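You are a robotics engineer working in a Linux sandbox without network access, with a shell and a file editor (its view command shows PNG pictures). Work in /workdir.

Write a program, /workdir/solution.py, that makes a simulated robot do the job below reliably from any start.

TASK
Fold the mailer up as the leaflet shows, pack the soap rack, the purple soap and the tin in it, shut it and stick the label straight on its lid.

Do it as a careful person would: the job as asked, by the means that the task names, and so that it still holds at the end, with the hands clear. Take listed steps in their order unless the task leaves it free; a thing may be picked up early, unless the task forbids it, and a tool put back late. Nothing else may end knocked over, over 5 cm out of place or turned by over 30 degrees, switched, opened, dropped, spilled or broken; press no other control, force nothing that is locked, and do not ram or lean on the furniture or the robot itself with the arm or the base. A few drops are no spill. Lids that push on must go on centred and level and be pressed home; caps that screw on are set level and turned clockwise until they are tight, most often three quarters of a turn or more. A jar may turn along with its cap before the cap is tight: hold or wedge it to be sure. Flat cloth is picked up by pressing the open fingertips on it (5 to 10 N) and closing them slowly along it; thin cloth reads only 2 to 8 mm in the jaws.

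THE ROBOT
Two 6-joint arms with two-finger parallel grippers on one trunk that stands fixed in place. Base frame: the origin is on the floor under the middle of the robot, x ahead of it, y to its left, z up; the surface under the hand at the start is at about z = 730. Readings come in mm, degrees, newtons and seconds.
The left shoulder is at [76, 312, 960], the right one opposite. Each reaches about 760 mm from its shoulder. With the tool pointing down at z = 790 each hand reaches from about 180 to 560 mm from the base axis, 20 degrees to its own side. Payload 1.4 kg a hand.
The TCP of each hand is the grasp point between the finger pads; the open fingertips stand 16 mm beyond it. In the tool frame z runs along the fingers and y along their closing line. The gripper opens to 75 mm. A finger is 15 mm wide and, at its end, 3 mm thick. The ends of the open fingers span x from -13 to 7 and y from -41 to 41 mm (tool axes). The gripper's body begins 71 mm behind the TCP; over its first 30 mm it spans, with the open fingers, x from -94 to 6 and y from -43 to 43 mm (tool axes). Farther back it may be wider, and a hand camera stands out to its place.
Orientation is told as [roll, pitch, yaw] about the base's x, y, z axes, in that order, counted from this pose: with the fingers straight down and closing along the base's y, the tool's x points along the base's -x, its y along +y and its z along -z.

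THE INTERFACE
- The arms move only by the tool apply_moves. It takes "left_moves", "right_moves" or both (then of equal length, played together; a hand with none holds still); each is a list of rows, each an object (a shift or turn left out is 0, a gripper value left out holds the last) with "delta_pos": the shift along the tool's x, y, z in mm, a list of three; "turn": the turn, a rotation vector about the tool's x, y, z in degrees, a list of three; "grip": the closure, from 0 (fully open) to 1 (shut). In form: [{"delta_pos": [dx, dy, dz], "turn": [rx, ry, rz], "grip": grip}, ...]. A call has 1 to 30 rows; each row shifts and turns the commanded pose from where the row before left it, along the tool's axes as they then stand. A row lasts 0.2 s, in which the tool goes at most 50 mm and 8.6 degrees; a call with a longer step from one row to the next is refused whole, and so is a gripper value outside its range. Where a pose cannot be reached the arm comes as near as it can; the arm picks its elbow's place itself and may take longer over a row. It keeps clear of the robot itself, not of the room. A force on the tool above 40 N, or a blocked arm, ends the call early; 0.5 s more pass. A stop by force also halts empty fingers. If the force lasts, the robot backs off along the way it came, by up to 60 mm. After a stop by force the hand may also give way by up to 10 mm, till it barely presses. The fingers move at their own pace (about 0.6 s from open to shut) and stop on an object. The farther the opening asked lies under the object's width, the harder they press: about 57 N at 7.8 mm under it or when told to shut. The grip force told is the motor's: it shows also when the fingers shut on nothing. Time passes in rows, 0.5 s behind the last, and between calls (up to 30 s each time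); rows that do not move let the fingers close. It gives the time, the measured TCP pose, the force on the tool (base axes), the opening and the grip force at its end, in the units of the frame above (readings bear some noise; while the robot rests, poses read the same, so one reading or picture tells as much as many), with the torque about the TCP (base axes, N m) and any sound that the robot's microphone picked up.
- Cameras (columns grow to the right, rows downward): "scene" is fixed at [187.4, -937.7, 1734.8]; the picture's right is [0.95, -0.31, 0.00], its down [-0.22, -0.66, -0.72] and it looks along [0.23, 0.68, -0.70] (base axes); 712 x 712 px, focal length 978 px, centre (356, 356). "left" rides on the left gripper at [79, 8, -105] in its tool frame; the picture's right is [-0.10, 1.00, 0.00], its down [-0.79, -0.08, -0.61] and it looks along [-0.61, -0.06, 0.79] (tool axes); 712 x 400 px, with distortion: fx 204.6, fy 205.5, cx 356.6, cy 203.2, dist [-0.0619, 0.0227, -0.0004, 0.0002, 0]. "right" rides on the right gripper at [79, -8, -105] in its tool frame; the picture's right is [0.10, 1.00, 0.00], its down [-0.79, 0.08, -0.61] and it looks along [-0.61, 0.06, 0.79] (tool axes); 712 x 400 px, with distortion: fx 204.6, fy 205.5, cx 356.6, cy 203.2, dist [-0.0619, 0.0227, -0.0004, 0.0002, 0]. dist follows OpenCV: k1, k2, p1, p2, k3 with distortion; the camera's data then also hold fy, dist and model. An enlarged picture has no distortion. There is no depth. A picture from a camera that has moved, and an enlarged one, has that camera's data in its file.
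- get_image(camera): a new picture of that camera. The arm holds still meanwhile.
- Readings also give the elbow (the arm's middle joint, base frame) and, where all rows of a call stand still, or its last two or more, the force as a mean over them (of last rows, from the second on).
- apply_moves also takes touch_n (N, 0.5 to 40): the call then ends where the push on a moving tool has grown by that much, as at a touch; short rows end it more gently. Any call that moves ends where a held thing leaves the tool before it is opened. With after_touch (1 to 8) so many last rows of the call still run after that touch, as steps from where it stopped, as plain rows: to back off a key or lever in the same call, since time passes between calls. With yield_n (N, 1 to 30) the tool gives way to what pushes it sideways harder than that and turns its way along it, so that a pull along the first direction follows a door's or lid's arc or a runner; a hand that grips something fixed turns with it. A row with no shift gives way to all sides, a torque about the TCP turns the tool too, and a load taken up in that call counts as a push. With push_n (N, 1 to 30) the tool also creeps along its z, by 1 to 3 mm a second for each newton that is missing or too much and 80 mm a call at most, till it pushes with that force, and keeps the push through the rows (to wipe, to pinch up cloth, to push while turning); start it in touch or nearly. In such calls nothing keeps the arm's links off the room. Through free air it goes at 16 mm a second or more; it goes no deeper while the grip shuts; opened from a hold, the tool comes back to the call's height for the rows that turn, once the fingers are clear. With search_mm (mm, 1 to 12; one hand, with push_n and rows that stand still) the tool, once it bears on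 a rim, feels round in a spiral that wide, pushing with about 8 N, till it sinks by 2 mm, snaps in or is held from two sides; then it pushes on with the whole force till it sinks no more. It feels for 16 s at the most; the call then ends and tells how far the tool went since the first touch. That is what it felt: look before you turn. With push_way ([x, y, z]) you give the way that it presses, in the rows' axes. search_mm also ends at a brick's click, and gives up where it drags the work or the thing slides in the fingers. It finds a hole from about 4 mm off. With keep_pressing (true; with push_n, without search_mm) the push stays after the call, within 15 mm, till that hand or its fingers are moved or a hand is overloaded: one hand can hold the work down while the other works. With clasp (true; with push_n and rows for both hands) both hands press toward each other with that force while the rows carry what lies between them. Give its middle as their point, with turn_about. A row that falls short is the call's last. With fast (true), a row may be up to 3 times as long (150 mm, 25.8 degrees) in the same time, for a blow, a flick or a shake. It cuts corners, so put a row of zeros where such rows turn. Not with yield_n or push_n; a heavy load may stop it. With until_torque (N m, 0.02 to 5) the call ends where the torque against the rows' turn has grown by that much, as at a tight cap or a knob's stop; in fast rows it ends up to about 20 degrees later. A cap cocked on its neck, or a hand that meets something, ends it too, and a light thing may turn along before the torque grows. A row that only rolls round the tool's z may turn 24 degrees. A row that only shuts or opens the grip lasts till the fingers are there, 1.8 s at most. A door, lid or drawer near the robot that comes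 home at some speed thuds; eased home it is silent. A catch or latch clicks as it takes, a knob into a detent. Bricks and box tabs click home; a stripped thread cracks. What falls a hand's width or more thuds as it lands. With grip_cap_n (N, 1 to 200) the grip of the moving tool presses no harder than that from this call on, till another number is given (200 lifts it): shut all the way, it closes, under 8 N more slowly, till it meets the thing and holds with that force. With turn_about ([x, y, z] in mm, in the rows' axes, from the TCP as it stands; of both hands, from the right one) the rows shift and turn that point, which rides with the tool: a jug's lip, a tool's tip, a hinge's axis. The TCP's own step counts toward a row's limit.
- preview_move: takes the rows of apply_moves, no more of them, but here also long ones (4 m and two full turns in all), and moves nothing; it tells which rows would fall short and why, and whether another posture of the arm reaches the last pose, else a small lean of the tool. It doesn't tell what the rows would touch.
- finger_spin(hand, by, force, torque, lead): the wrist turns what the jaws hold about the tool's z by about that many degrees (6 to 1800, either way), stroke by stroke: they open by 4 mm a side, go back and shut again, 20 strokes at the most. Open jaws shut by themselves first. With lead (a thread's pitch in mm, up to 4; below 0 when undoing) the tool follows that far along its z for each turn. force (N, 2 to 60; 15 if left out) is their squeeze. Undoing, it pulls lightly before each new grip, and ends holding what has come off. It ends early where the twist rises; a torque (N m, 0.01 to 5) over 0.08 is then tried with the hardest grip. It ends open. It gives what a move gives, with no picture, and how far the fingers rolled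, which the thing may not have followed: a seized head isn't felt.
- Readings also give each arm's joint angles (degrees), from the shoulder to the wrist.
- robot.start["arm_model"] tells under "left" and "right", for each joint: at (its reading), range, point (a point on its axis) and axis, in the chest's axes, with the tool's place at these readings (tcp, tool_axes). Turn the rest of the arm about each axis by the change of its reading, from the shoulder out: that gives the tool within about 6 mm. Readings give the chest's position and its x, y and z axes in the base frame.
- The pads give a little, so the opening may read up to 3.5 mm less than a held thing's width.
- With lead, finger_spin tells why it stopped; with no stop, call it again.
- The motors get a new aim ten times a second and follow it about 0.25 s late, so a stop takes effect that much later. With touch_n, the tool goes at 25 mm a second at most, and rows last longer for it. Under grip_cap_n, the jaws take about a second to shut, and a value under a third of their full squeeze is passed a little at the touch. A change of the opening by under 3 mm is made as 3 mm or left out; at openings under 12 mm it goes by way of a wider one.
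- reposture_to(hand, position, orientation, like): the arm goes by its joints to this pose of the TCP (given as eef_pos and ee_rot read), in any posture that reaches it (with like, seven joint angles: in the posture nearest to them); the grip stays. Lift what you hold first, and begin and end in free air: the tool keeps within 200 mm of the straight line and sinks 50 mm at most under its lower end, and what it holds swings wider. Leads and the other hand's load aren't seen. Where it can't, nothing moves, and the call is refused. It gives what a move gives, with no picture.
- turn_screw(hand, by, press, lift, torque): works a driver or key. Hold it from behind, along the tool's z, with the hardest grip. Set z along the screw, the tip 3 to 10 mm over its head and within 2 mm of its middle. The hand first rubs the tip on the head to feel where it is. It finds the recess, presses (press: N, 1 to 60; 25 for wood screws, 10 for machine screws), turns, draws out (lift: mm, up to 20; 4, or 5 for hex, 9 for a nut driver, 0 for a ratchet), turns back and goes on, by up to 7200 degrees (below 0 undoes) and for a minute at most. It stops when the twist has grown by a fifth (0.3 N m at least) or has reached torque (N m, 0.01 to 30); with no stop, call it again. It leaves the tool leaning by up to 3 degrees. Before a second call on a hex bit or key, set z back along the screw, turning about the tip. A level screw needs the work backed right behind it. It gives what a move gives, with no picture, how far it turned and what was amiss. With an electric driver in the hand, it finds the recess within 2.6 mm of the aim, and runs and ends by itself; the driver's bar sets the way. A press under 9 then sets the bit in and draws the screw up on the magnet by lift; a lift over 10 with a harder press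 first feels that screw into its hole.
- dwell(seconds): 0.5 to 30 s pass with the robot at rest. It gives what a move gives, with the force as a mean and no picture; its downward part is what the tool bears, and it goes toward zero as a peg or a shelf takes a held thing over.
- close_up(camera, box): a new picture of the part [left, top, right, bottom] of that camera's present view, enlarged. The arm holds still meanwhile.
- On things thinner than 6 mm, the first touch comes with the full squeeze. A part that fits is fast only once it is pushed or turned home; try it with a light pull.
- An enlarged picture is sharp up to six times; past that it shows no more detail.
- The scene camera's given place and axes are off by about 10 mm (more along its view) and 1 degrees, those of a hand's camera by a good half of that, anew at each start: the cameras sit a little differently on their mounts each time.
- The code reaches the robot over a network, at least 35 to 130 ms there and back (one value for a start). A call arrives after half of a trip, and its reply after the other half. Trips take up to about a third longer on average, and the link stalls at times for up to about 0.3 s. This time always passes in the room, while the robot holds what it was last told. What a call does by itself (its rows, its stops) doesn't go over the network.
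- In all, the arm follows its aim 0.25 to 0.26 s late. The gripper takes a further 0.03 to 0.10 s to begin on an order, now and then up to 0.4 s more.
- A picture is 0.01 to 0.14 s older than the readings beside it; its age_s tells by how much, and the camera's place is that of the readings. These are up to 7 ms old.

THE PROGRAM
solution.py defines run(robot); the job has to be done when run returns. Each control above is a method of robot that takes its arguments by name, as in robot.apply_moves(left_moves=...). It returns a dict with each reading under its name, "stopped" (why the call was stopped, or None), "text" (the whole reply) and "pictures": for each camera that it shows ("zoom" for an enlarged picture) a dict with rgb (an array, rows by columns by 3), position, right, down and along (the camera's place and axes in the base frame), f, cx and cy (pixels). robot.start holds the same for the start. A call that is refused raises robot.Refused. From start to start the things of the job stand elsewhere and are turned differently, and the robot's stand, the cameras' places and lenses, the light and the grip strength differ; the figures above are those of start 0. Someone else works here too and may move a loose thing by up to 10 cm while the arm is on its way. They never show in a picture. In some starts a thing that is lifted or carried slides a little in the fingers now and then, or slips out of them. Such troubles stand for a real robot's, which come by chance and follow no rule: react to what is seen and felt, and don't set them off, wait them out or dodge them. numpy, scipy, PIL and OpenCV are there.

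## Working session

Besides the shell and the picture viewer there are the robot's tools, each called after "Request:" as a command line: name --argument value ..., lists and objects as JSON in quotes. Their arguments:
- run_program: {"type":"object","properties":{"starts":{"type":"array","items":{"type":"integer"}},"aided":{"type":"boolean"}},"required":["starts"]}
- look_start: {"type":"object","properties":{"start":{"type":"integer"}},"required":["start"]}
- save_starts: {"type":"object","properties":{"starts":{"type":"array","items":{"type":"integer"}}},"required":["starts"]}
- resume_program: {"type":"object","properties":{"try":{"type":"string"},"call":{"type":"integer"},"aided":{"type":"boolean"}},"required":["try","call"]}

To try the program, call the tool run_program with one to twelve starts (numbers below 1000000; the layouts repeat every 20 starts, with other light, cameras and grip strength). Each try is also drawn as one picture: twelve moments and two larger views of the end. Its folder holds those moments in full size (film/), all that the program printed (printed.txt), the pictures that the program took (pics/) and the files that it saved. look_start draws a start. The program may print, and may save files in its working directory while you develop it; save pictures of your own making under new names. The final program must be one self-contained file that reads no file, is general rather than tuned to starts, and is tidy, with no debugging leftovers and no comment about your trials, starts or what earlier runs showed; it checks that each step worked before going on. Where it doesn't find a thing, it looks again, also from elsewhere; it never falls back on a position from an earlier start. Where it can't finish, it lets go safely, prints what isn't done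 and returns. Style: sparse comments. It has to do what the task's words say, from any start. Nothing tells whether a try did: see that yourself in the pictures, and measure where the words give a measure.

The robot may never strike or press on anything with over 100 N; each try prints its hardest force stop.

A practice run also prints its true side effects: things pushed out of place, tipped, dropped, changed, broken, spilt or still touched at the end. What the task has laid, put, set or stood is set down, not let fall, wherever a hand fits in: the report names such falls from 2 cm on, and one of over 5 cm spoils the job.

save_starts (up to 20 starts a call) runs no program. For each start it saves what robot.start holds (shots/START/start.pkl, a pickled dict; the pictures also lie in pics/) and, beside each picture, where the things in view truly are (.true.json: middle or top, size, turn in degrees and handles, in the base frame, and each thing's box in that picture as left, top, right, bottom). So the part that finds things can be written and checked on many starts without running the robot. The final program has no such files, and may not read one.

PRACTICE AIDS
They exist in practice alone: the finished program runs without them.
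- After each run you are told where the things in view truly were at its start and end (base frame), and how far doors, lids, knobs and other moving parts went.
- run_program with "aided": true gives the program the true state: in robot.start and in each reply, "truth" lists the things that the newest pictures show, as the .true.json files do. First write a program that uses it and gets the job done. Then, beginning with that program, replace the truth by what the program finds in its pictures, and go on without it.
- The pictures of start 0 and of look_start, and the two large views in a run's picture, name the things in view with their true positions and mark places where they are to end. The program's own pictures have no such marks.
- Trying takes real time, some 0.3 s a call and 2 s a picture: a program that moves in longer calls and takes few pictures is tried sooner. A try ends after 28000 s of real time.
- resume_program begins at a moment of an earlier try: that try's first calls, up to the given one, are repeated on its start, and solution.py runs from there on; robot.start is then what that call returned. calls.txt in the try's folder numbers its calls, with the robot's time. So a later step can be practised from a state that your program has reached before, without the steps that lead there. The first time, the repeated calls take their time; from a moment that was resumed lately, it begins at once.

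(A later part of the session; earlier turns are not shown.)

```bash
cd /workdir && sed -n 1,420p src/c_job.py
```

```text
# ---------------------------------------------------------------- hand poses in the mailer's frame

def straddle(s, y, z, jaws, lean, tilt):
    """Open jaws across a side wall, the inner fingertip at (0, y, z)."""
    R = rot(0, -tilt, 0) @ tool(0, lean, -90 * s)
    return tip_at([0, s * y, z] + R[:, 1] * s * jaws / 2, R, jaws)


def astride(x, z, tilt, jaws, force):
    """Jaws open from front to back, the rear fingertip at (x, 0, z)."""
    M = rot(0, -tilt, 0)
    return tip_at([x, 0, z] - M[:, 0] * jaws / 2, M @ tool(90, 32, -90), jaws).pushing(up(-force))


def on_flap(lid, flap, r, tilt, force, jaws=None):
    """The front fingertip on the tuck flap, r from its crease; the rear one just behind the lid."""
    F = frames({'back': 90, 'lid': lid, 'flap': flap})
    contact, way, normal = on(F['flap'], 202.5 + r, 0, -1.4), rot(0, -tilt, 0)[:, 0], F['lid'][0][:, 2]
    ridge = on(F['lid'], 203.5, 0, -1.4) - contact
    jaws = jaws or max(ridge @ way, ridge @ normal / (way @ normal))
    return astride(*(contact + way * jaws)[::2], tilt, jaws, force)


def label_grip(x, y, z, jaws=0):
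    """Fingers pointing ahead and down, one above the other."""
    return tip_at((x, y, z), rot(0, 38, 0) @ rot(0, 0, -8) @ tool(90, 90, 0), jaws)


def in_air(t):
    """The mailer between two hands: the front wall is bent and let back, then the back wall."""
    keys = ('front', 'back', 'lid', 'left wing', 'x', 'y', 'z', 'yaw', 'pitch', 'roll')
    stages = [(8, 0, 0, 4, 432, -62, 880, 34, 26, 13), (35, 30, 15, 6, 402, -85, 840, 24, 20, 3),
              (90, 35, 5, 4, 365, -94, 830, 17, -7, 0), (151, 34, 0, 3, 335, -94, 830, 10, -33, 0),
              (90, 60, 0, 6, 365, -85, 840, 17, 0, 0), (72, 105, -15, 5, 355, -94, 850, 11, 17, -2),
              (62, 157, -43, 7, 355, -95, 850, 7, 37, -2), (88, 86, -38, -9, 369, -95, 840, 21, -2, 0)]
    return {key: np.interp(t, range(len(stages)), values) for key, values in zip(keys, zip(*stages))}


def lying(x, y, yaw, z=TABLE):
    return {'x': x, 'y': y, 'z': z, 'yaw': yaw}


def apart(a, b):
    return np.hypot(a['x'] - b['x'], a['y'] - b['y'])


def placed(aim, state):
    R, p = placing(state)
    return Aim(p + R @ aim.p, R @ aim.R, aim.jaws, R @ aim.push)


# ---------------------------------------------------------------- the job

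class Item(NamedTuple):
    top: Thing
    width: float
    height: float
    turns: bool = True

    @property
    def feet(self):
        return self.height - self.top.panels['base'].thick


VIEWS = {'left': [(360, -20, 900, 0, 0, 0), (420, 20, 830, -90, 30, 45), (340, 20, 830, -90, 45, -90),
                  (460, 20, 830, -90, 45, -90), (460, 20, 790, 30, 45, 45), (380, -20, 830, 60, 45, 0),
                  (380, 20, 830, 60, 45, -90), (370, 20, 955, 0, 22, 0)],
         'right': [(360, -120, 900, 0, 0, 0), (340, -160, 880, -90, 30, 45), (460, -160, 830, -90, 45, 90),
                   (460, -20, 880, -60, 30, -45), (460, -120, 830, 30, 15, 45), (460, -70, 880, 90, 30, -45),
                   (340, -160, 830, 90, 45, 45), (370, -160, 955, 0, 22, 0)]}
GOODS = {'soap rack': Item(block(75, 49, 6, (2, -1, -1)), 50, 16),
         'purple soap': Item(block(67, 45, 16, (0, -2, 2)), 46, 17),
         'tin': Item(disc(48, 16, (3, -1, -1.2)), 49, 17, turns=False)}
LABEL = block(75, 60, 0.3, (0, 0, 2.5))
BOARD, FEEDER, LID = TABLE + 12, TABLE + 75.3, TABLE + 71.8
LABEL_PLACE = (0, -21)
LOOSE = {'back': 3, 'lid': 8, 'flap': 6, 'left wing': 6, 'right wing': 6}
FLAT = {'x': 20, 'y': 20, 'z': 1.5, 'yaw': 10}


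class Job(Rig):
    def __init__(self, robot):
        super().__init__(robot)
        self.box = lying(400, -50, 0)
        self.cameras = self.edge = self.grasps = self.packed = self.label = None
        self.holder = self.tie = None  # the hand that is to hold the mailer, and its pose while it does
        self.stack, self.clicks_before, self.doubts = 3, {}, {}

    def at(self, aim):
        return placed(aim, self.box)

    def way(self, *vector):
        return placing(self.box)[0] @ vector

    def travel(self, hand, aim, hold=1):
        if np.linalg.norm(np.c_[aim.p, 50 * aim.R] - np.c_[self.arms[hand].goal.p, 50 * self.arms[hand].goal.R]) > 3:
            self.swing({hand: aim}, hold)

    def rest(self, *hands):
        self.swing({hand: tip_at((300, SIDE[hand] * 330, 950), DOWN) for hand in hands})

    # ---- looking

    def view(self, hand, thing=None, state=None, margin=30):
        """The camera's whole picture, or the part round a thing, enlarged."""
        arm = self.arms[hand]
        if thing is None:
            return View(arm, self.robot.get_image(camera=hand)['pictures'][hand])
        R, p = stacked(thing, state, thing.index)
        camera = self.cameras[hand]
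        camera.joints = arm.flexed
        camera.p, camera.R = camera.pose(arm.errors)
        uv = camera.pixels(p + turned(R, thing.rim))
        pad = margin * camera.focal[0] / np.linalg.norm(p - camera.p, axis=1).min()
        low, high = np.maximum(uv.min(0) - pad, 0), np.minimum(uv.max(0) + pad, [712, 400])
        if (high - low < 20).any() or (high - low > [500, 280]).any():
            return self.view(hand)
        return View(arm, self.robot.close_up(camera=hand, box=[*map(int, low), *map(int, high)])['pictures']['zoom'])

    def track(self):
        """The mailer goes where the hand that holds it has gone."""
        if self.tie:
            pose = self.arms[self.holder].pose
            turn = yaw_of(pose.R @ self.tie.R.T)
            x, y, _ = pose.p + rot(0, 0, turn) @ (placing(self.box)[1] - self.tie.p)
            self.box.update(x=x, y=y, yaw=self.box['yaw'] + turn)
            self.tie = pose

    def perch(self, hand, x, y):
        level = lying(self.box['x'], self.box['y'], np.clip(self.box['yaw'], -20, 20))
        return placed(tip_at((x, SIDE[hand] * y, 225), tool(0, 22, 0)), level)

    def measure(self, view, state, creases):
        spread = {**FLAT, **LOOSE}
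        state = refine(view, CARD, search(view, CARD, state, 12, 4, 4), spread, (6, 4))
        for name, span in creases.items():
            state = scan(view, CARD, state, name, span)
        state = refine(view, CARD, state, {**spread, **dict.fromkeys(creases, 6)})
        return {**state, 'z': TABLE}, quality(view, CARD, state)

    def expect(self, creases):
        """Notes for the next look each crease's likely angle, and by how much it may be off."""
        for name, (angle, span) in creases.items():
            self.box[name], self.doubts[name] = angle, span

    def look(self, hand, **creases):
        """Measures the mailer from above, and those creases anew that may have moved by the given angles."""
        creases.update(self.doubts)
        for x, y in ((-30, 90), (-45, 150), (-10, 40)):
            self.travel(hand, self.perch(hand, x, y), hold=2)
            self.track()
            view = self.view(hand, CARD, self.box)
            state, score = self.measure(view, self.box, creases)
            if score < 0.6 and not self.tie:
                view = self.view(hand)
                guess = search(view, CARD, self.box, 144, 45, 8)
                state, score = max((state, score), self.measure(view, guess, creases), key=lambda fit: fit[1])
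            if score > 0.45:
                self.box, self.doubts = state, {}
                return view
        raise Unfinished('the mailer cannot be made out')

    def glance(self, hand, thing, state):
        """A thing's place as seen from where the hand is; None if it no longer lies about where it lay."""
        view = self.view(hand)
        seen = refine(view, thing, search(view, thing, state, 30, 6, 3), {'x': 10, 'y': 10, 'yaw': 4}, (5, 3, 2))
        found, expected = support(view, thing, seen, 2)
        return seen if found > 0.3 * expected and apart(seen, state) < 15 else None

    def confirm(self, hand, thing, state):
        seen = self.glance(hand, thing, state)
        if seen is None:
            raise Setback('the thing to be taken has been moved')
        return seen

    def find(self, hand, thing, guess, span, turn, stands, heights):
        """Seeks a thing from each of the stands in turn; it may lie at any of the heights."""
        def best(view, states):
            spread = {'x': 20, 'y': 20, 'z': 1, 'yaw': 20 if turn else 0.01}
            fits = [refine(view, thing, search(view, thing, {**state, 'z': z}, 18, min(turn, 12), 3), spread)
                    for state in states for z in heights]
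            return max(fits, key=partial(quality, view, thing))

        for stand in stands:
            self.travel(hand, stand, hold=2)
            view = self.view(hand)
            state = best(view, candidates(view, thing, {**guess, 'z': heights[0]}, span, turn, 6, 6))
            view = self.view(hand, thing, state)
            state = best(view, [state])
            if quality(view, thing, state) > 0.7:
                return state
        return None

    def calibrate(self):
        """Looks at the flat blank from many sides to learn where the hands truly are."""
        self.cameras = {hand: View(arm, self.robot.start['pictures'][hand]) for hand, arm in self.arms.items()}
        sightings = []
        self.rest(*SIDE)
        for hand, stands in VIEWS.items():
            for stand in stands:
                self.travel(hand, tip_at(stand[:3], tool(*stand[3:])), hold=2)
                view = self.view(hand)
                state = search(view, CARD, self.box, *((40, 8, 8) if sightings else (150, 70, 10)))
                state = refine(view, CARD, state, {'x': 60, 'y': 60, 'z': 40, 'roll': 10, 'pitch': 10, 'yaw': 15},
                               (20, 14, 8, 5, 3, 2, 1.5))
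                if quality(view, CARD, state) > 0.55:
                    sightings.append((view, state))
                    errors, self.box, misfit = calibrate(sightings, lying(state['x'], state['y'], state['yaw']))
                    for name, arm in self.arms.items():
                        arm.errors = errors[name]
            self.rest(hand)
        if min(sum(view.hand == hand for view, _ in sightings) for hand in SIDE) < 4 or misfit > 1.4:
            raise Setback('the views of the blank disagree')
        view = sightings[0][0]
        view.p, view.R = view.pose(errors[view.hand])
        self.edge = table_edge(view, self.box['x'])
        before = self.box
        self.look('left')
        if apart(self.box, before) > 12:
            raise Setback('the blank has been moved')

    # ---- front and back wall

    def over_edge(self):
        """How far the table's edge lies in front of the mailer's middle."""
        return (placing(self.box)[1] - [self.edge[0], 0, 0]) @ rot(0, 0, self.edge[1])[:, 0]

    def drag(self):
        """Two fingers behind the side walls draw the blank's front wall over the table's edge."""
        def fingers(x, y, z, *states, push=ZERO):
            return {hand: [placed(tip_at((x, s * y, z), tool(0, 30, 0)).pushing(push), state) for state in states]
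                    for hand, s in SIDE.items()}

        self.look('left')
        if 32 < self.over_edge() < 52 and abs(self.box['yaw'] - self.edge[1]) < 6:
            return
        start = np.array([self.box[key] for key in ('x', 'y', 'yaw')])
        end = np.array([self.edge[0] + 40 + 80 * np.tan(np.radians(self.edge[1])), -80, self.edge[1]])
        self.go(fingers(68, 135, 70, self.box), by_joints=True)
        self.confirm('right', CARD, self.box)
        self.go(fingers(68, 135, 16, self.box), **EXACT)
        self.go(fingers(68, 135, 3, self.box, push=up(-3)), step=5, gain=0.8)
        self.go(fingers(55, 127, 3, *(lying(*k) for k in np.linspace(start, end, 7)), push=(-2, 0, -3)),
                step=10, turn=3, gain=0.8)
        self.box.update(lying(*end + [8, 0, 0]))
        self.go(fingers(60, 135, 60, self.box), step=15)
        self.look('right')
        if not 28 < self.over_edge() < 58:
            raise Setback('the blank is not at the edge')

    def pinches(self, hand):
        return 1.2 < self.arms[hand].width < 4.5

    def pinched(self, hand, name):
        if not self.pinches(hand):
            raise Setback(f'the {hand} hand does not hold the {name}')

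    def see_saw(self):
        """Pressing the overhang down lifts the lid, so that its left wing can be pinched."""
        pivot = np.array([-self.over_edge(), 0, 0])
        finger = tip_at((-98, -25, 2.8), tool(90, 10, 180))
        wing = pinch(frames({'left wing': 26}), 'left wing', 0, 0, -98, -1)
        wing = wing._replace(p=on(frames({})['left wing'], 160, 104))
        wing = self.at(wing.turned(rot(0, -18, 0), pivot).moved(up(2)))
        beside = wing.moved(wing.R[:, 2] * [-85, -85, 0]).opened(75)
        self.go({'right': [self.at(finger.moved(up(50)))], 'left': [beside.moved(up(50))]}, by_joints=True)
        self.go({'right': [self.at(finger.moved(up(10)))], 'left': [beside]})
        arc = [tip_at(pivot + rot(0, -a, 0) @ (finger.tip - pivot), finger.R) for a in (0, 9, 18)]
        self.move('right', *map(self.at, arc), step=4, **EXACT)
        self.move('left', wing.opened(75), step=10, **EXACT)
        self.move('left', wing, hold=4, gain=0.8)
        self.pinched('left', 'wing')
        self.move('right', self.at(finger.moved(up(60))), self.at(finger.moved([40, -130, 150])))

    def hand_over(self):
        """Lifts the blank by the wing and gives its front wall to the right hand."""
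        wing, front = ('left wing', 160, 107, -96, -1), ('front', -100, -45, 32, 1)
        left = self.arms['left']
        self.travel('right', tip_at((380, -230, 1020), tool(30, 15, 30)))
        self.move('left', left.goal.turned(rot(0, 12, 0), left.goal.p).moved([30, 0, 40]),
                  pinch(frames(in_air(0)), *wing), step=12, turn=4, hold=2)
        self.pinched('left', 'wing')
        view, state = self.view('right'), {**in_air(0), 'front': 0, 'z': in_air(0)['z'] - 6}
        spread = {'x': 20, 'y': 20, 'z': 10, 'roll': 5, 'pitch': 5, 'yaw': 8, 'back': 2, 'lid': 2, 'left wing': 3}
        state = refine(view, CARD, search(view, CARD, state, 30, 12, 6), spread, (12, 8, 5, 3, 2, 1.5))
        if quality(view, CARD, state) < 0.4:
            raise Setback('the blank does not hang as it should')
        F = frames(state)
        R, p = F['left wing']
        (x, y, _), along = (left.pose.p - p) @ R, left.pose.R[:, 2] @ R
        self.grasps = {'left': ('left wing', x, y, np.degrees(np.arctan2(along[1], along[0])), -1), 'right': front}
        aim = pinch(frames({**state, 'front': 4}), *front).opened(75)
        self.travel('right', aim.back(70).moved([0, -60, 0]))
        self.move('right', aim.back(70))
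        self.move('right', aim, step=10, gain=0.8)
        self.move('right', aim.opened(0), hold=4, gain=0)
        self.pinched('right', 'front wall')

    def bend_walls(self):
        """Card springs back, so each wall is bent as far as it goes and kept there."""
        for a, b, seconds in ((0, 1, 0), (1, 3, 5), (3, 6, 5), (6, 7, 0)):
            stages = [frames(in_air(t)) for t in np.linspace(a, b, (b - a) * 6 + 1)]
            self.go({hand: [pinch(F, *grasp) for F in stages[a > 0:]] for hand, grasp in self.grasps.items()},
                    step=15, turn=7, hold=0, chunk=3, settle=3, gain=0.8)
            for hand in SIDE:
                self.pinched(hand, 'mailer')
            if seconds:
                self.wait(seconds)
        wing = self.arms['left'].goal.opened(75)
        self.move('left', wing, hold=3, gain=0.8)
        self.move('left', wing.back(70), wing.back(110).moved([-20, 0, 30]).opened(0))
        self.box = {**lying(400, -80, 0), 'front': 88, 'back': 72, 'lid': -27}
        self.set_down('right', pinch(frames(self.box), *self.grasps['right']))
        self.look('left', back=15, lid=15)
        if self.box['back'] < 55:
            raise Unfinished('the back wall does not stay up')

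    def set_down(self, hand, aim):
        self.move(hand, aim.moved(up(20)), step=12, turn=4, **EXACT)
        self.move(hand, aim, aim.pushing(up(-9)), step=5, gain=0.8)
        self.pinched(hand, 'front wall')
        self.holder, self.tie = hand, aim

    def carry(self, x, y, yaw):
        self.track()
        pose, origin = self.arms[self.holder].pose, placing(self.box)[1]
        aim = pose.turned(rot(0, 0, yaw - self.box['yaw']), origin).moved([x, y, TABLE] - origin)
        self.move(self.holder, pose.moved(up(20)), step=12, turn=4, hold=0)
        self.box.update(x=x, y=y, yaw=yaw)
        self.set_down(self.holder, aim)
        self.look(OTHER[self.holder])

    def take_front(self, hand):
        """Pinches the front wall; the other hand lets it go."""
        s, other = SIDE[hand], self.holder if self.tie else None
        if other == hand:
            return
        aim = pinch(frames(self.box), 'front', -104, s * 42, -s * 47, s)
        self.travel(hand, aim.moved(self.way(0, s * 40, 70)).opened(22))
        self.move(hand, aim.moved(self.way(0, s * 10, 35)).opened(22), aim.opened(22), step=12, **EXACT)
        self.move(hand, aim, hold=4, gain=0.8)
        self.pinched(hand, 'front wall')
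        self.track()
        self.holder, self.tie = hand, self.arms[hand].pose
        if other:
            away = self.arms[other].goal.moved(ZERO).opened(26)
            self.move(other, away, hold=3)
            self.move(other, away.back(65), step=15, hold=2)
            self.rest(other)
        self.move(hand, aim.pushing(up(-9)), gain=0)

    # ---- ears, side walls, flap and wings

    def sweep(self, hand, name, shape, finger, start, end, seconds):
        """Pushes an ear or wing round its crease, along its normal and just hard enough to keep it moving."""
        angle, force = start, 1
        for _ in range(30):
            aim = min(angle + 18, end)
            normal = frames(shape((angle + aim) / 2))[name][0][:, 2]
            self.move(hand, self.at(finger(aim).pushing(normal * force)), step=20, turn=8, hold=0, gain=0)
            self.track()
            pose, (R, p) = self.arms[hand].pose, placing(self.box)
            gained = bent_by(frames(shape(angle)), name, (pose.tip + FINGERS @ pose.R.T - p) @ R)
            if gained is None:
                break
            angle += gained
            if angle > end - 5:
                break
            force = np.clip(force + 0.075 * np.clip(aim - angle - 4, -16, 16), 0, 9)
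        self.wait(seconds)
        back = [self.at(finger(a)) for a in (125, 100, 75) if a < angle] or [self.arms[hand].goal]
        self.move(hand, *back, back[-1].moved(self.way(0, SIDE[hand] * 55, 50)), step=10)
        return angle

    def ear(self, hand, wall):
        s, end, name = SIDE[hand], 1 if wall == 'back' else -1, f'{hand} {wall} ear'
        loose = wall == 'back' and self.box['back'] < 84

        def shape(angle):
            yielding = np.interp(angle, (-20, 30, 90, 150), (self.box['back'], 80, 82, 72))
            return {wall: yielding if loose else 89, name: angle}

        def finger(angle):
            R = tool(72 * s, 32, s * (end * np.interp(angle, (0, 150), (-5, 22 if end > 0 else 10)) - 90))
            return behind(frames(shape(angle)), name, 63.5 if end > 0 else -79.5, s * 108, R, False)

        start = finger(-20).moved([end * (14 if loose else 7), 0, 0])
        self.travel(hand, self.at(start.moved([0, s * 60, 70])))
        self.move(hand, self.at(start), **EXACT)
        self.expect({name: (60, 60), 'back': (self.box['back'], 15 if loose else 3)})
        self.sweep(hand, name, shape, finger, -25, 152 if end > 0 else 162, 3)
        self.look(hand)
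        if self.box[name] < 66:
            raise Setback(f'the {name} is not folded in')

    def jaws(self, hand, *rows):
        return [self.at(straddle(SIDE[hand], *row)) for row in rows]

    def scoop(self, hand):
        """The other hand tilts the mailer so that the fingers get under its flat side."""
        s, holder = SIDE[hand], OTHER[hand]
        flat = self.arms[holder].goal.moved(ZERO)
        roll, reach = (12, 228) if s > 0 else (-16, -85)
        raised = flat.turned(rot(*self.way(roll, 0, 0)), placing(self.box)[1] + self.way(0, -reach, 0))
        self.travel(hand, *self.jaws(hand, (260, 130, 0, 55, 0)))
        self.go({holder: [raised], hand: self.jaws(hand, (260, 60, 0, 55, 0))}, step=10)
        self.move(hand, *self.jaws(hand, (200, 48, 0, 58, 0)), step=10)
        self.go({holder: [flat, flat.pushing(up(-10))], hand: self.jaws(hand, (190, 58, 0, 58, 0))}, step=8)
        self.track()

    def roll(self, hand, flat):
        """Raises the side against the ears, rolls it over them and presses its tab into the slot."""
        s, jaws = SIDE[hand], partial(self.jaws, hand)
        servo = dict(step=8, turn=4, hold=0, chunk=3, settle=1, gain=0.8)
        if flat:
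            self.scoop(hand)
            self.move(hand, *jaws((165, 58, 0, 58, 0), (132, 54, 0, 58, 0), (106, 56, 0, 58, 3)), **servo)
            self.move(hand, jaws((86, 58, 0, 58, 5))[0].pushing(self.way(0, -2 * s, 0)), step=6, hold=3, gain=0.5)
            self.move(hand, *jaws((86, 110, 5, 55, 10), (60, 105, 40, 48, 15), (45, 78, 49, 35, 22)), **servo)
```

```bash
cd /workdir && sed -n 420,840p src/c_job.py
```

```text
            self.move(hand, *jaws((86, 110, 5, 55, 10), (60, 105, 40, 48, 15), (45, 78, 49, 35, 22)), **servo)
        else:
            self.travel(hand, *jaws((150, 150, 70, 45, 10)))
            self.move(hand, *jaws((145, 68, 70, 45, 10)), step=15, gain=0.8)
            self.move(hand, *jaws((95, 72, 70, 45, 10), (72, 91, 70, 45, 10), (51, 99, 70, 45, 15),
                                  (40, 91, 60, 40, 20), (45, 78, 49, 35, 22)), **servo)
        self.move(hand, *jaws((46, 60, 44, 25, 25)), **servo)
        self.move(hand, *jaws((44, 48, 44, 12, 24), (42, 34, 45, 6, 22), (42, 23, 45, 2, 22)), step=6, turn=4, gain=0.8)
        self.move(hand, *jaws((53, 22, 33, 0, 22), (63, 22, 23, 0, 22)), step=5, hold=0, gain=0.8)
        for squeeze, push in ((4, 22), (3, 28)):
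            self.move(hand, *jaws((72, 22, 13, 0, 22)), step=5, hold=2, gain=0.8)
            shut = jaws((75, 22, 9.5, 0, 22))[0].opened(0)
            self.move(hand, shut, hold=5, gain=0.8, grip_cap_n=squeeze)
            self.move(hand, shut.pushing(up(-push)), hold=2, gain=0.8)
            self.move(hand, shut)
            self.move(hand, *jaws((70, 22, 20, 0, 22)), hold=2, grip_cap_n=200)
            if self.latched(hand):
                break
        self.move(hand, *jaws((70, 95, 20, 0, 22)))

    def seat(self, hand):
        """Presses the top of a side wall level."""
        self.track()
        top = self.at(tip_at((0, SIDE[hand] * 60, 68.5), tool(SIDE[hand] * 70, 36, -90 * SIDE[hand])))
        self.move(hand, top.moved(up(35)))
        self.move(hand, top.moved(up(10)), **EXACT)
        self.move(hand, top, top.pushing(up(-10)), step=5, hold=2, gain=0)
        self.move(hand, top, top.moved(up(30)), step=10)

    def latched(self, hand):
        return self.clicks > self.clicks_before.setdefault(hand, self.clicks)

    def side_wall(self, hand):
        wall = [f'{hand} {name}' for name in ('outer', 'top', 'inner')]
        if not self.latched(hand):
            flat = self.box.get(wall[0], 0) < 15
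            self.expect(dict.fromkeys(wall, (48, 48)))
            self.roll(hand, flat)
        self.seat(hand)
        if not self.latched(hand):
            raise Setback(f'the tab of the {hand} wall has not clicked home')
        self.box.update(dict.fromkeys([*wall, hand + ' front ear', hand + ' back ear'], 90))
        self.doubts.clear()
        self.look(hand, back=15)

    def lock_back(self):
        """Draws the back wall upright by the wing, till its ear catches under the side wall's top."""
        def wing(back):
            return pinch(frames({**self.box, 'back': back, 'left wing': 2}), 'left wing', 160, 107, -113, -1)

        front, ahead = self.arms['right'].goal, self.way(1, 0, 0)
        start = wing(self.box['back']).opened(50)
        self.travel('left', start.back(75).moved(up(25)))
        self.move('left', start.back(45), start, step=15, gain=0.8)
        self.move('left', start.opened(0), hold=4, gain=0.8)
        self.pinched('left', 'wing')
        self.move('left', *map(wing, np.linspace(self.box['back'], 90, 4)), step=8, gain=0.8)
        for force in (1.5, 3):
            self.go({'left': [wing(92).pushing(-force * ahead)], 'right': [front.pushing(force * ahead + up(-9))]},
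                    hold=3, gain=0)
        self.go({'left': [wing(88)], 'right': [front.pushing(up(-9))]}, gain=0)
        self.move('left', wing(88).opened(50), hold=3, gain=0)
        self.move('left', wing(88).opened(50).back(55), wing(88).back(60).moved(up(40)))
        self.box['back'] = 84
        self.look('left', back=15, lid=12)
        if self.box['back'] < 85:
            raise Setback('the back wall does not lock')

    def flap(self):
        """Bends the lid back and the tuck flap in, but not square: its spring is what keeps the lid shut."""
        def grasp(**angles):
            return pinch(frames({**before, **angles}), 'flap', 246, -40, 135, 1)

        before = dict(self.box)
        lid, start = before['lid'], before['flap']
        self.expect({'lid': (lid, 24), 'flap': (45, 54)})
        self.travel('right', grasp().back(55).opened(75))
        self.move('right', grasp().opened(75), step=15, gain=0.8)
        self.move('right', grasp(), hold=4, gain=0.8)
        self.pinched('right', 'tuck flap')
        self.move('right', *(grasp(lid=np.interp(u, (0.2, 1), (lid, -70)), flap=start + (120 - start) * u)
                             for u in np.linspace(0, 1, 13)[1:]), step=15, turn=7, hold=0, chunk=4, **EXACT)
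        self.wait(3)
        eased = grasp(lid=-45, flap=70)
        self.move('right', grasp(lid=-62, flap=97), eased, step=15, turn=7)
        self.move('right', eased.opened(37), hold=3)
        self.move('right', eased.back(70).opened(37))
        self.expect({'lid': (-37, 15), 'flap': (68, 30)})
        self.look('right')
        if self.box['flap'] < 52:
            raise Setback('the tuck flap springs back too far')

    def wing(self, hand):
        """Bends a wing till it rests square to the lid; otherwise it would land on the side wall."""
        s, name, end = SIDE[hand], hand + ' wing', 159

        def shape(angle):
            lid = self.box['lid']
            return {'back': 90, name: angle,
                    'lid': np.interp(angle, (-10, 20, 70, 100, 150), (lid, *0.6 * lid - np.array([0, 0, 5, 18])))}

        def finger(angle):
            yaw, lean, toward, y = (np.interp(angle, (0, 30, 60, 85, 120, 150), values) for values in (
                (30, 30, 30, 30, 35, 40), (58, 52, 44, 42, 44, 48), (100, 72, 45, 35, 40, 45),
                (108, 108, 108, 112, 114, 114)))
            return behind(frames(shape(angle)), name, 162, s * y, tool(s * yaw, lean, -s * toward), True)

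        for _ in range(4):
            before = self.box[name]
            start = min(before - 25, 50)
            self.travel(hand, self.at(finger(start).moved([-30, s * 100, 60])))
            self.move(hand, self.at(finger(start).moved([0, s * 60, 25])), self.at(finger(start)), **EXACT)
            self.expect({name: (50, 54)})
            reached = self.sweep(hand, name, shape, finger, start + 15, end, 5)
            self.expect({name: (max(before, reached * 2 / 3 - 15), 36)})
            self.look(hand, lid=12)
            if self.box[name] > 86.5:
                return
            end += 4 * (reached > end - 10)
        raise Unfinished(f'the {name} springs back too far')

    def release(self):
        hand, grasp = self.holder, self.arms[self.holder].goal.moved(ZERO)
        self.track()
        self.holder = self.tie = None
        self.move(hand, grasp)
        self.move(hand, grasp.opened(22), hold=3)
        self.move(hand, grasp.moved(up(45)).opened(22), grasp.moved([-20, SIDE[hand] * 60, 90]).opened(22), step=15)
        self.rest(hand)

    # ---- packing, shutting and labelling

    def contents(self):
        """The colours on a grid inside the mailer."""
        view = self.look('left')
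        grid = np.array([on(placing(self.box), x, y, 25) for x in range(-21, 36, 4) for y in range(-57, 36, 4)])
        return np.nan_to_num([view.sample(grid, tint) for tint in np.eye(3)])

    def pack(self, name):
        good = GOODS[name]
        if self.packed is None:
            self.packed = self.contents()
        stands = [tip_at((430, 255, 910), tool(0, 10, 0), 75), tip_at((480, 220, 930), tool(0, 20, 30), 75),
                  tip_at((370, 150, 960), tool(0, 15, 0), 75)]
        item = self.find('left', good.top, lying(450, 250, 0), 204, 90 * good.turns, stands,
                         (BOARD + good.feet, TABLE + good.feet))
        if item:
            self.put_in(name, {**item, 'yaw': (item['yaw'] + 150) % 180 - 150})
        contents = self.contents()
        change = contents - self.packed
        if (np.abs(change - np.median(change)).max(0) > 0.4).mean() < 0.12:
            raise Setback(f'the {name} ' + ('does not show in the mailer' if item else 'cannot be found'))
        self.packed, self.stack = contents, self.stack + good.height

    def put_in(self, name, item):
        def lean(z):
            """Keeps the gripper between the front wall and the tuck flap."""
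            return tool(0, np.interp(z, (3, 20, 37, 55, 66), (28, 30, 35, 42, 43)), 0)

        def over(x, y, z, jaws=0):
            return self.at(tip_at((x + 6, y, z + 3), lean(z), jaws))

        good = GOODS[name]
        wide = good.width
        aim = placed(tip_at((6, 0, 3 - good.feet), lean(self.stack), wide + 20), item)
        self.travel('left', aim.moved(up(70)))
        self.move('left', aim.moved(up(22)), **EXACT)
        self.confirm('left', good.top, item)
        self.move('left', aim, step=8, gain=0.8)
        self.move('left', aim.opened(0), hold=6, gain=0, grip_cap_n=15)
        self.holds(name, wide)
        self.move('left', aim.moved(up(60)).opened(0), step=15)
        self.travel('left', over(-40, 150, 112))
        self.move('left', over(-40, 0, 108), over(0, 0, 95), hold=2)
        seen = self.glance('left', CARD, self.box)
        if seen:
            self.box = seen
        else:
            self.move('left', over(-40, 0, 130))
            self.look('left')
            self.move('left', over(-40, 0, 130), over(0, 0, 95))
        self.holds(name, wide)
        shaft = [z for z in (66, 55, 37, 20) if z > self.stack + 8]
        self.move('left', over(1, 0, 88), **EXACT)
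        self.move('left', *(over(1, 0, z) for z in (*shaft, self.stack + 6)), step=8, chunk=4, **EXACT)
        self.move('left', over(1, 0, self.stack - 1), step=3, hold=2, gain=0)
        self.holds(name, wide)
        if self.arms['left'].pose.tip[2] > TABLE + self.stack + 16:
            self.move('left', *(over(0, 0, z) for z in shaft[::-1]), over(-40, 0, 108), over(-40, 150, 112), step=12)
            self.travel('left', aim.moved(up(60)).opened(0))
            self.move('left', aim.opened(0), step=8, gain=0.8)
            raise Setback(f'the {name} does not go down into the mailer')
        self.move('left', over(1, 0, self.stack, wide + 7), hold=3, gain=0, grip_cap_n=200)
        self.move('left', *(over(0, 0, z, wide + 7) for z in shaft[::-1]), over(-15, 0, 90, wide + 7),
                  over(-45, 0, 115, wide + 7), step=12)

    def holds(self, name, wide):
        if abs(self.arms['left'].width - wide + 1) > 4:
            raise Setback(f'the {name} is not in the fingers')

    def shut(self):
        """One finger bends the flap in while the other draws the lid on, till the flap is behind the front wall."""
        self.look('left', lid=12, flap=24)
        lid, flap = self.box['lid'], self.box['flap']
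        self.expect({'lid': (15, 60), 'flap': (90, 30)})
        self.move('left', self.at(tip_at((-45, 130, 200), tool(50, 27, -50), 72)),
                  self.at(on_flap(lid, flap - 30, 48, 20, 0, 72).moved([0, 110, 0])))
        self.move('left', self.at(on_flap(lid, flap - 25, 48, 20, 0, 72)), **EXACT)
        for angle, *row in ((lid + 3, flap + 10, 52, 20, 1, 72), (-27, 92, 50, 14, 2, 72), (-22, 104, 48, 8, 2.5, 72),
                            (-17, 119, 46, 0, 4, 72), (-17, 119, 46, 0, 4), (0, 114, 46, 0, 4), (15, 113, 45, 0, 4),
                            (30, 114, 44, 5, 4), (42, 118, 42, 12, 4), (50, 119, 41, 18, 4), (58, 118, 40, 22, 4)):
            angle = max(angle, min(lid, 30))
            self.move('left', self.at(on_flap(angle, *row)), step=8, hold=1 if angle < 30 else 8, gain=0.4)
        for row in ((5, 89, 18, 47, 6), (3, 84, 13, 48, 6), (1, 81, 8, 56, 6), (0, 80, 6, 66, 6), (-2, 75, 6, 66, 8),
                    (-4, 70, 6, 66, 10)):
            self.move('left', self.at(astride(*row)), step=5, hold=2, gain=0.4)
        self.wait(3)
        self.move('left', *(self.at(astride(-4, z, 6, 66, 0)) for z in (71, 150, 215)), step=8)
        self.expect({'lid': (48, 24), 'flap': (100, 24)})
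        view = self.look('left')
        self.box['lid'] = lid_ajar(view, self.box) or self.box['lid']
        flap_end = on(frames({key: self.box[key] for key in ('back', 'lid', 'flap')})['flap'], 265, 0)
        if flap_end[0] < -56 and self.box['lid'] < 60:
            raise Setback('the flap has not gone in')

    def press_lid(self):
        def finger(lid, force=0):
            point = on(frames({'back': 90, 'lid': lid})['lid'], 186, 0, -1.4)
            return self.at(tip_at(point, tool(90, 10, -90)).pushing(up(-force)))

        for _ in range(4):
            self.travel('left', finger(50).moved(up(70)))
            self.move('left', finger(50).moved(up(22)), **EXACT)
            for lid, force in ((52, 0), (62, 1), (72, 2), (82, 3), (91, 5), (91, 10)):
                self.move('left', finger(lid, force), step=6, hold=2, gain=0.3)
            self.wait(3)
            self.move('left', finger(91), finger(91).moved(up(75)), step=8)
            if not self.ajar():
                return
        raise Setback('the lid does not stay shut')

    def ajar(self):
        self.box.update(lid=90, flap=90)
        angle = lid_ajar(self.look('left'), self.box)
        self.box['lid'] = angle or 90
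        return angle is not None

    def take_label(self):
        """Lifts the end that overhangs the feeder, pinches it and peels the label off."""
        stands = [tip_at((430, -385, 950), tool(0, 10, 0), 75), tip_at((470, -330, 980), tool(0, 15, -30), 75)]
        self.rest('left')
        label = self.find('right', LABEL, lying(450, -390, 0), 132, 40, stands, [FEEDER])
        if label is None:
            raise Unfinished('the label cannot be found')

        def fingers(x, z, jaws=0):
            return placed(label_grip(x, 0, z, jaws), label)

        self.travel('right', fingers(-55, 40, 32), hold=2)
        label = self.confirm('right', LABEL, label)
        self.move('right', fingers(-50, -2, 32), step=12)
        self.move('right', fingers(-20, -2, 32), step=6)
        self.move('right', fingers(-20, 15, 32), step=4, hold=2)
        self.move('right', fingers(-20, 15), hold=4)
        self.move('right', *(fingers(x, z) for x, z in ((-16, 30), (-12, 45), (-12, 70))), step=5)

    def bring_label(self):
        """Holds the label over the lid and measures both in one picture."""
        aim = self.at(label_grip(LABEL_PLACE[0] - 12, LABEL_PLACE[1], 135))
        self.travel('right', aim)
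        self.move('right', aim, **EXACT)
        x, y, z = self.arms['right'].pose.tip + self.way(19, 0, -17)
        guess = {**lying(x, y, self.box['yaw'], z), 'pitch': 41}
        for point, R, span in (((70, 45, 245), tool(-85, 28, -60), 18), ((40, 70, 260), tool(-60, 25, -30), 30)):
            self.travel('left', self.at(tip_at(point, R, 75)), hold=2)
            view = self.view('left', CARD, self.box, 60)
            self.label = refine(view, LABEL, search(view, LABEL, guess, span, span - 6, 3),
                                {'x': 15, 'y': 15, 'z': 20, 'yaw': 10, 'pitch': 8, 'roll': 3})
            if quality(view, LABEL, self.label) > 0.55:
                self.box = refine(view, CARD, self.box, {'x': 6, 'y': 6, 'yaw': 2})
                return
        raise Setback('the label is not in the fingers')

    def lay_label(self):
        """Sets the label's far edge on the lid, lowers the rest and lets go while the left hand holds it down."""
        (x, y), label = LABEL_PLACE, self.label
        edge = on(placing(label), 37.5, 0)
        goal = placing(self.box)[1] + self.way(x + 36, y, LID - TABLE)
        aim = self.arms['right'].pose.turned(rot(0, 0, self.box['yaw'] - label['yaw']), edge).moved(goal - edge)
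        arm = aim.tip - goal
        self.move('right', aim.moved(up(10)), **EXACT)
        for angle in (0, 9, 18, 27, label['pitch'] - 12):
            lowered = aim.moved(rot(*self.way(0, -angle, 0)) @ arm - arm - up(2))
            self.move('right', lowered, step=5, gain=0.8, settle=1)
        self.travel('left', self.lid_finger(x + 32, y + 100).moved(up(60)))
        finger = self.dab(x + 25, y)
        self.move('right', lowered.opened(11), hold=3)
        self.move('right', *(lowered.moved(self.way(-dx, 0, dz)).opened(11) for dx, dz in ((6, -2), (26, -4), (41, 8))),
                  step=4)
        self.move('left', finger, finger.moved(self.way(0, 20, 30)), finger.moved(self.way(0, 100, 60)), step=12)
        self.move('right', lowered.moved(self.way(-45, -100, 60)))
        self.rest('right')

    def lid_finger(self, x, y):
        return self.at(tip_at((x, y, LID - TABLE), tool(-75, 38, -90)))

    def dab(self, x, y):
        finger = self.lid_finger(x, y)
        self.move('left', finger.moved(up(24)), **EXACT)
        self.move('left', finger, finger.pushing(up(-6)), step=5, hold=2, gain=0)
        return finger

    def press_label(self):
        x, y = LABEL_PLACE
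        self.look('left', lid=15)
        self.travel('left', self.lid_finger(x, y).moved(up(60)))
        for dx, dy in ((0, 0), (26, -18), (26, 18), (-26, 18), (-26, -18), (-28, 0)):
            finger = self.dab(x + dx, y + dy)
            self.move('left', finger, finger.moved(up(24)), step=8, hold=0)
        self.move('left', self.lid_finger(x - 28, y).moved(up(70)))

    def check_lid(self):
        if self.ajar():
            self.press_lid()
        view = self.view('left', CARD, self.box)
        guess = lying(*placing(self.box)[1][:2] + self.way(*LABEL_PLACE, 0)[:2], self.box['yaw'], LID - 2)
        label = refine(view, LABEL, search(view, LABEL, guess, 18, 12, 3), {'x': 10, 'y': 10, 'yaw': 10})
        if quality(view, LABEL, label) < 0.4:
            raise Unfinished('the label does not show on the lid')

    def plan(self):
        """Each step's name, the step, and how many steps to go back after a setback in it."""
        def step(name, action, *arguments, back=0):
            return name, partial(action, *arguments), back

        return [
            step('finding the blank', self.calibrate),
            step('drawing the blank to the edge', self.drag),
            step('picking the blank up', self.see_saw, back=1),
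            step('taking it in both hands', self.hand_over, back=2),
            step('the front and back wall', self.bend_walls, back=3),
            step('the left front ear', self.ear, 'left', 'front'),
            step('the left back ear', self.ear, 'left', 'back'),
            step('the left wall', self.side_wall, 'left'),
            step('turning the lid to the left hand', self.carry, 385, -80, 14),
            step('locking the back wall', self.lock_back),
            step('changing hands', self.take_front, 'left'),
            step('moving the mailer left', self.carry, 400, 28, 0),
            step('the right front ear', self.ear, 'right', 'front'),
            step('the right back ear', self.ear, 'right', 'back'),
            step('the right wall', self.side_wall, 'right'),
            step('turning the mailer', self.carry, 390, 40, -21),
            step('the tuck flap', self.flap),
            step('the right wing', self.wing, 'right'),
            step('changing hands again', self.take_front, 'right'),
            step('turning the mailer back', self.carry, 385, 10, 10),
            step('the left wing', self.wing, 'left'),
            step('setting the mailer ready', self.carry, 392, 40, -15),
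            step('letting the mailer go', self.release, back=-1),
            *(step(f'packing the {name}', self.pack, name) for name in GOODS),
            step('tucking the flap in', self.shut),
            step('pressing the lid home', self.press_lid),
            step('taking the label', self.take_label),
            step('bringing the label to the lid', self.bring_label, back=1),
            step('laying the label on', self.lay_label, back=-1),
            step('pressing the label on', self.press_label),
            step('checking the lid', self.check_lid),
            step('clearing the hands', self.rest, *SIDE)]

    def withdraw(self, hand):
        """Sets down what only this hand holds, opens the fingers a little and draws them out the way they point."""
        arm = self.arms[hand]
        arm.relax()
        with suppress(Setback):
            while arm.laden and not self.arms[OTHER[hand]].laden and arm.pose.p[2] - arm.goal.p[2] < 12:
                self.move(hand, arm.goal.moved(up(-8)), step=4)
        arm.relax()
        aim = arm.goal.opened(min(arm.width + 16, 75))
        with suppress(Setback):
            self.move(hand, aim, hold=3, grip_cap_n=200)
        with suppress(Setback):
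            self.move(hand, aim.back(45), step=12)
        with suppress(Setback):
            self.move(hand, arm.goal.moved(up(max(900 - arm.goal.p[2], 0))))
        self.rest(hand)

    def recover(self):
        """Clears the free hands; takes hold of the mailer again if it has been lost."""
        if self.tie and not self.pinches(self.holder):
            self.tie = None
        for hand in SIDE:
            if hand != self.holder or not self.tie:
                self.withdraw(hand)
        if self.holder:
            self.look(OTHER[self.holder], back=15, lid=15)
            self.take_front(self.holder)

    def work(self, index=0):
        plan, setbacks, shaken = self.plan(), Counter(), False
        while index < len(plan):
            name, step, back = plan[index]
            try:
                if shaken:
                    self.recover()
                step()
                index, shaken = index + 1, False
            except (Setback, Unfinished, self.robot.Refused) as why:
                setbacks[name] += 1
                if isinstance(why, Unfinished) or setbacks[name] > 3:
                    print(f'Stopped because {why}. Not done:', ', '.join(entry[0] for entry in plan[index:]))
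                    break
                index, shaken = index - back, True
        else:
            return
        for hand in sorted(SIDE, key=lambda hand: hand == self.holder):
            with suppress(Setback, self.robot.Refused):
                self.withdraw(hand)


def run(robot):
    Job(robot).work()
```

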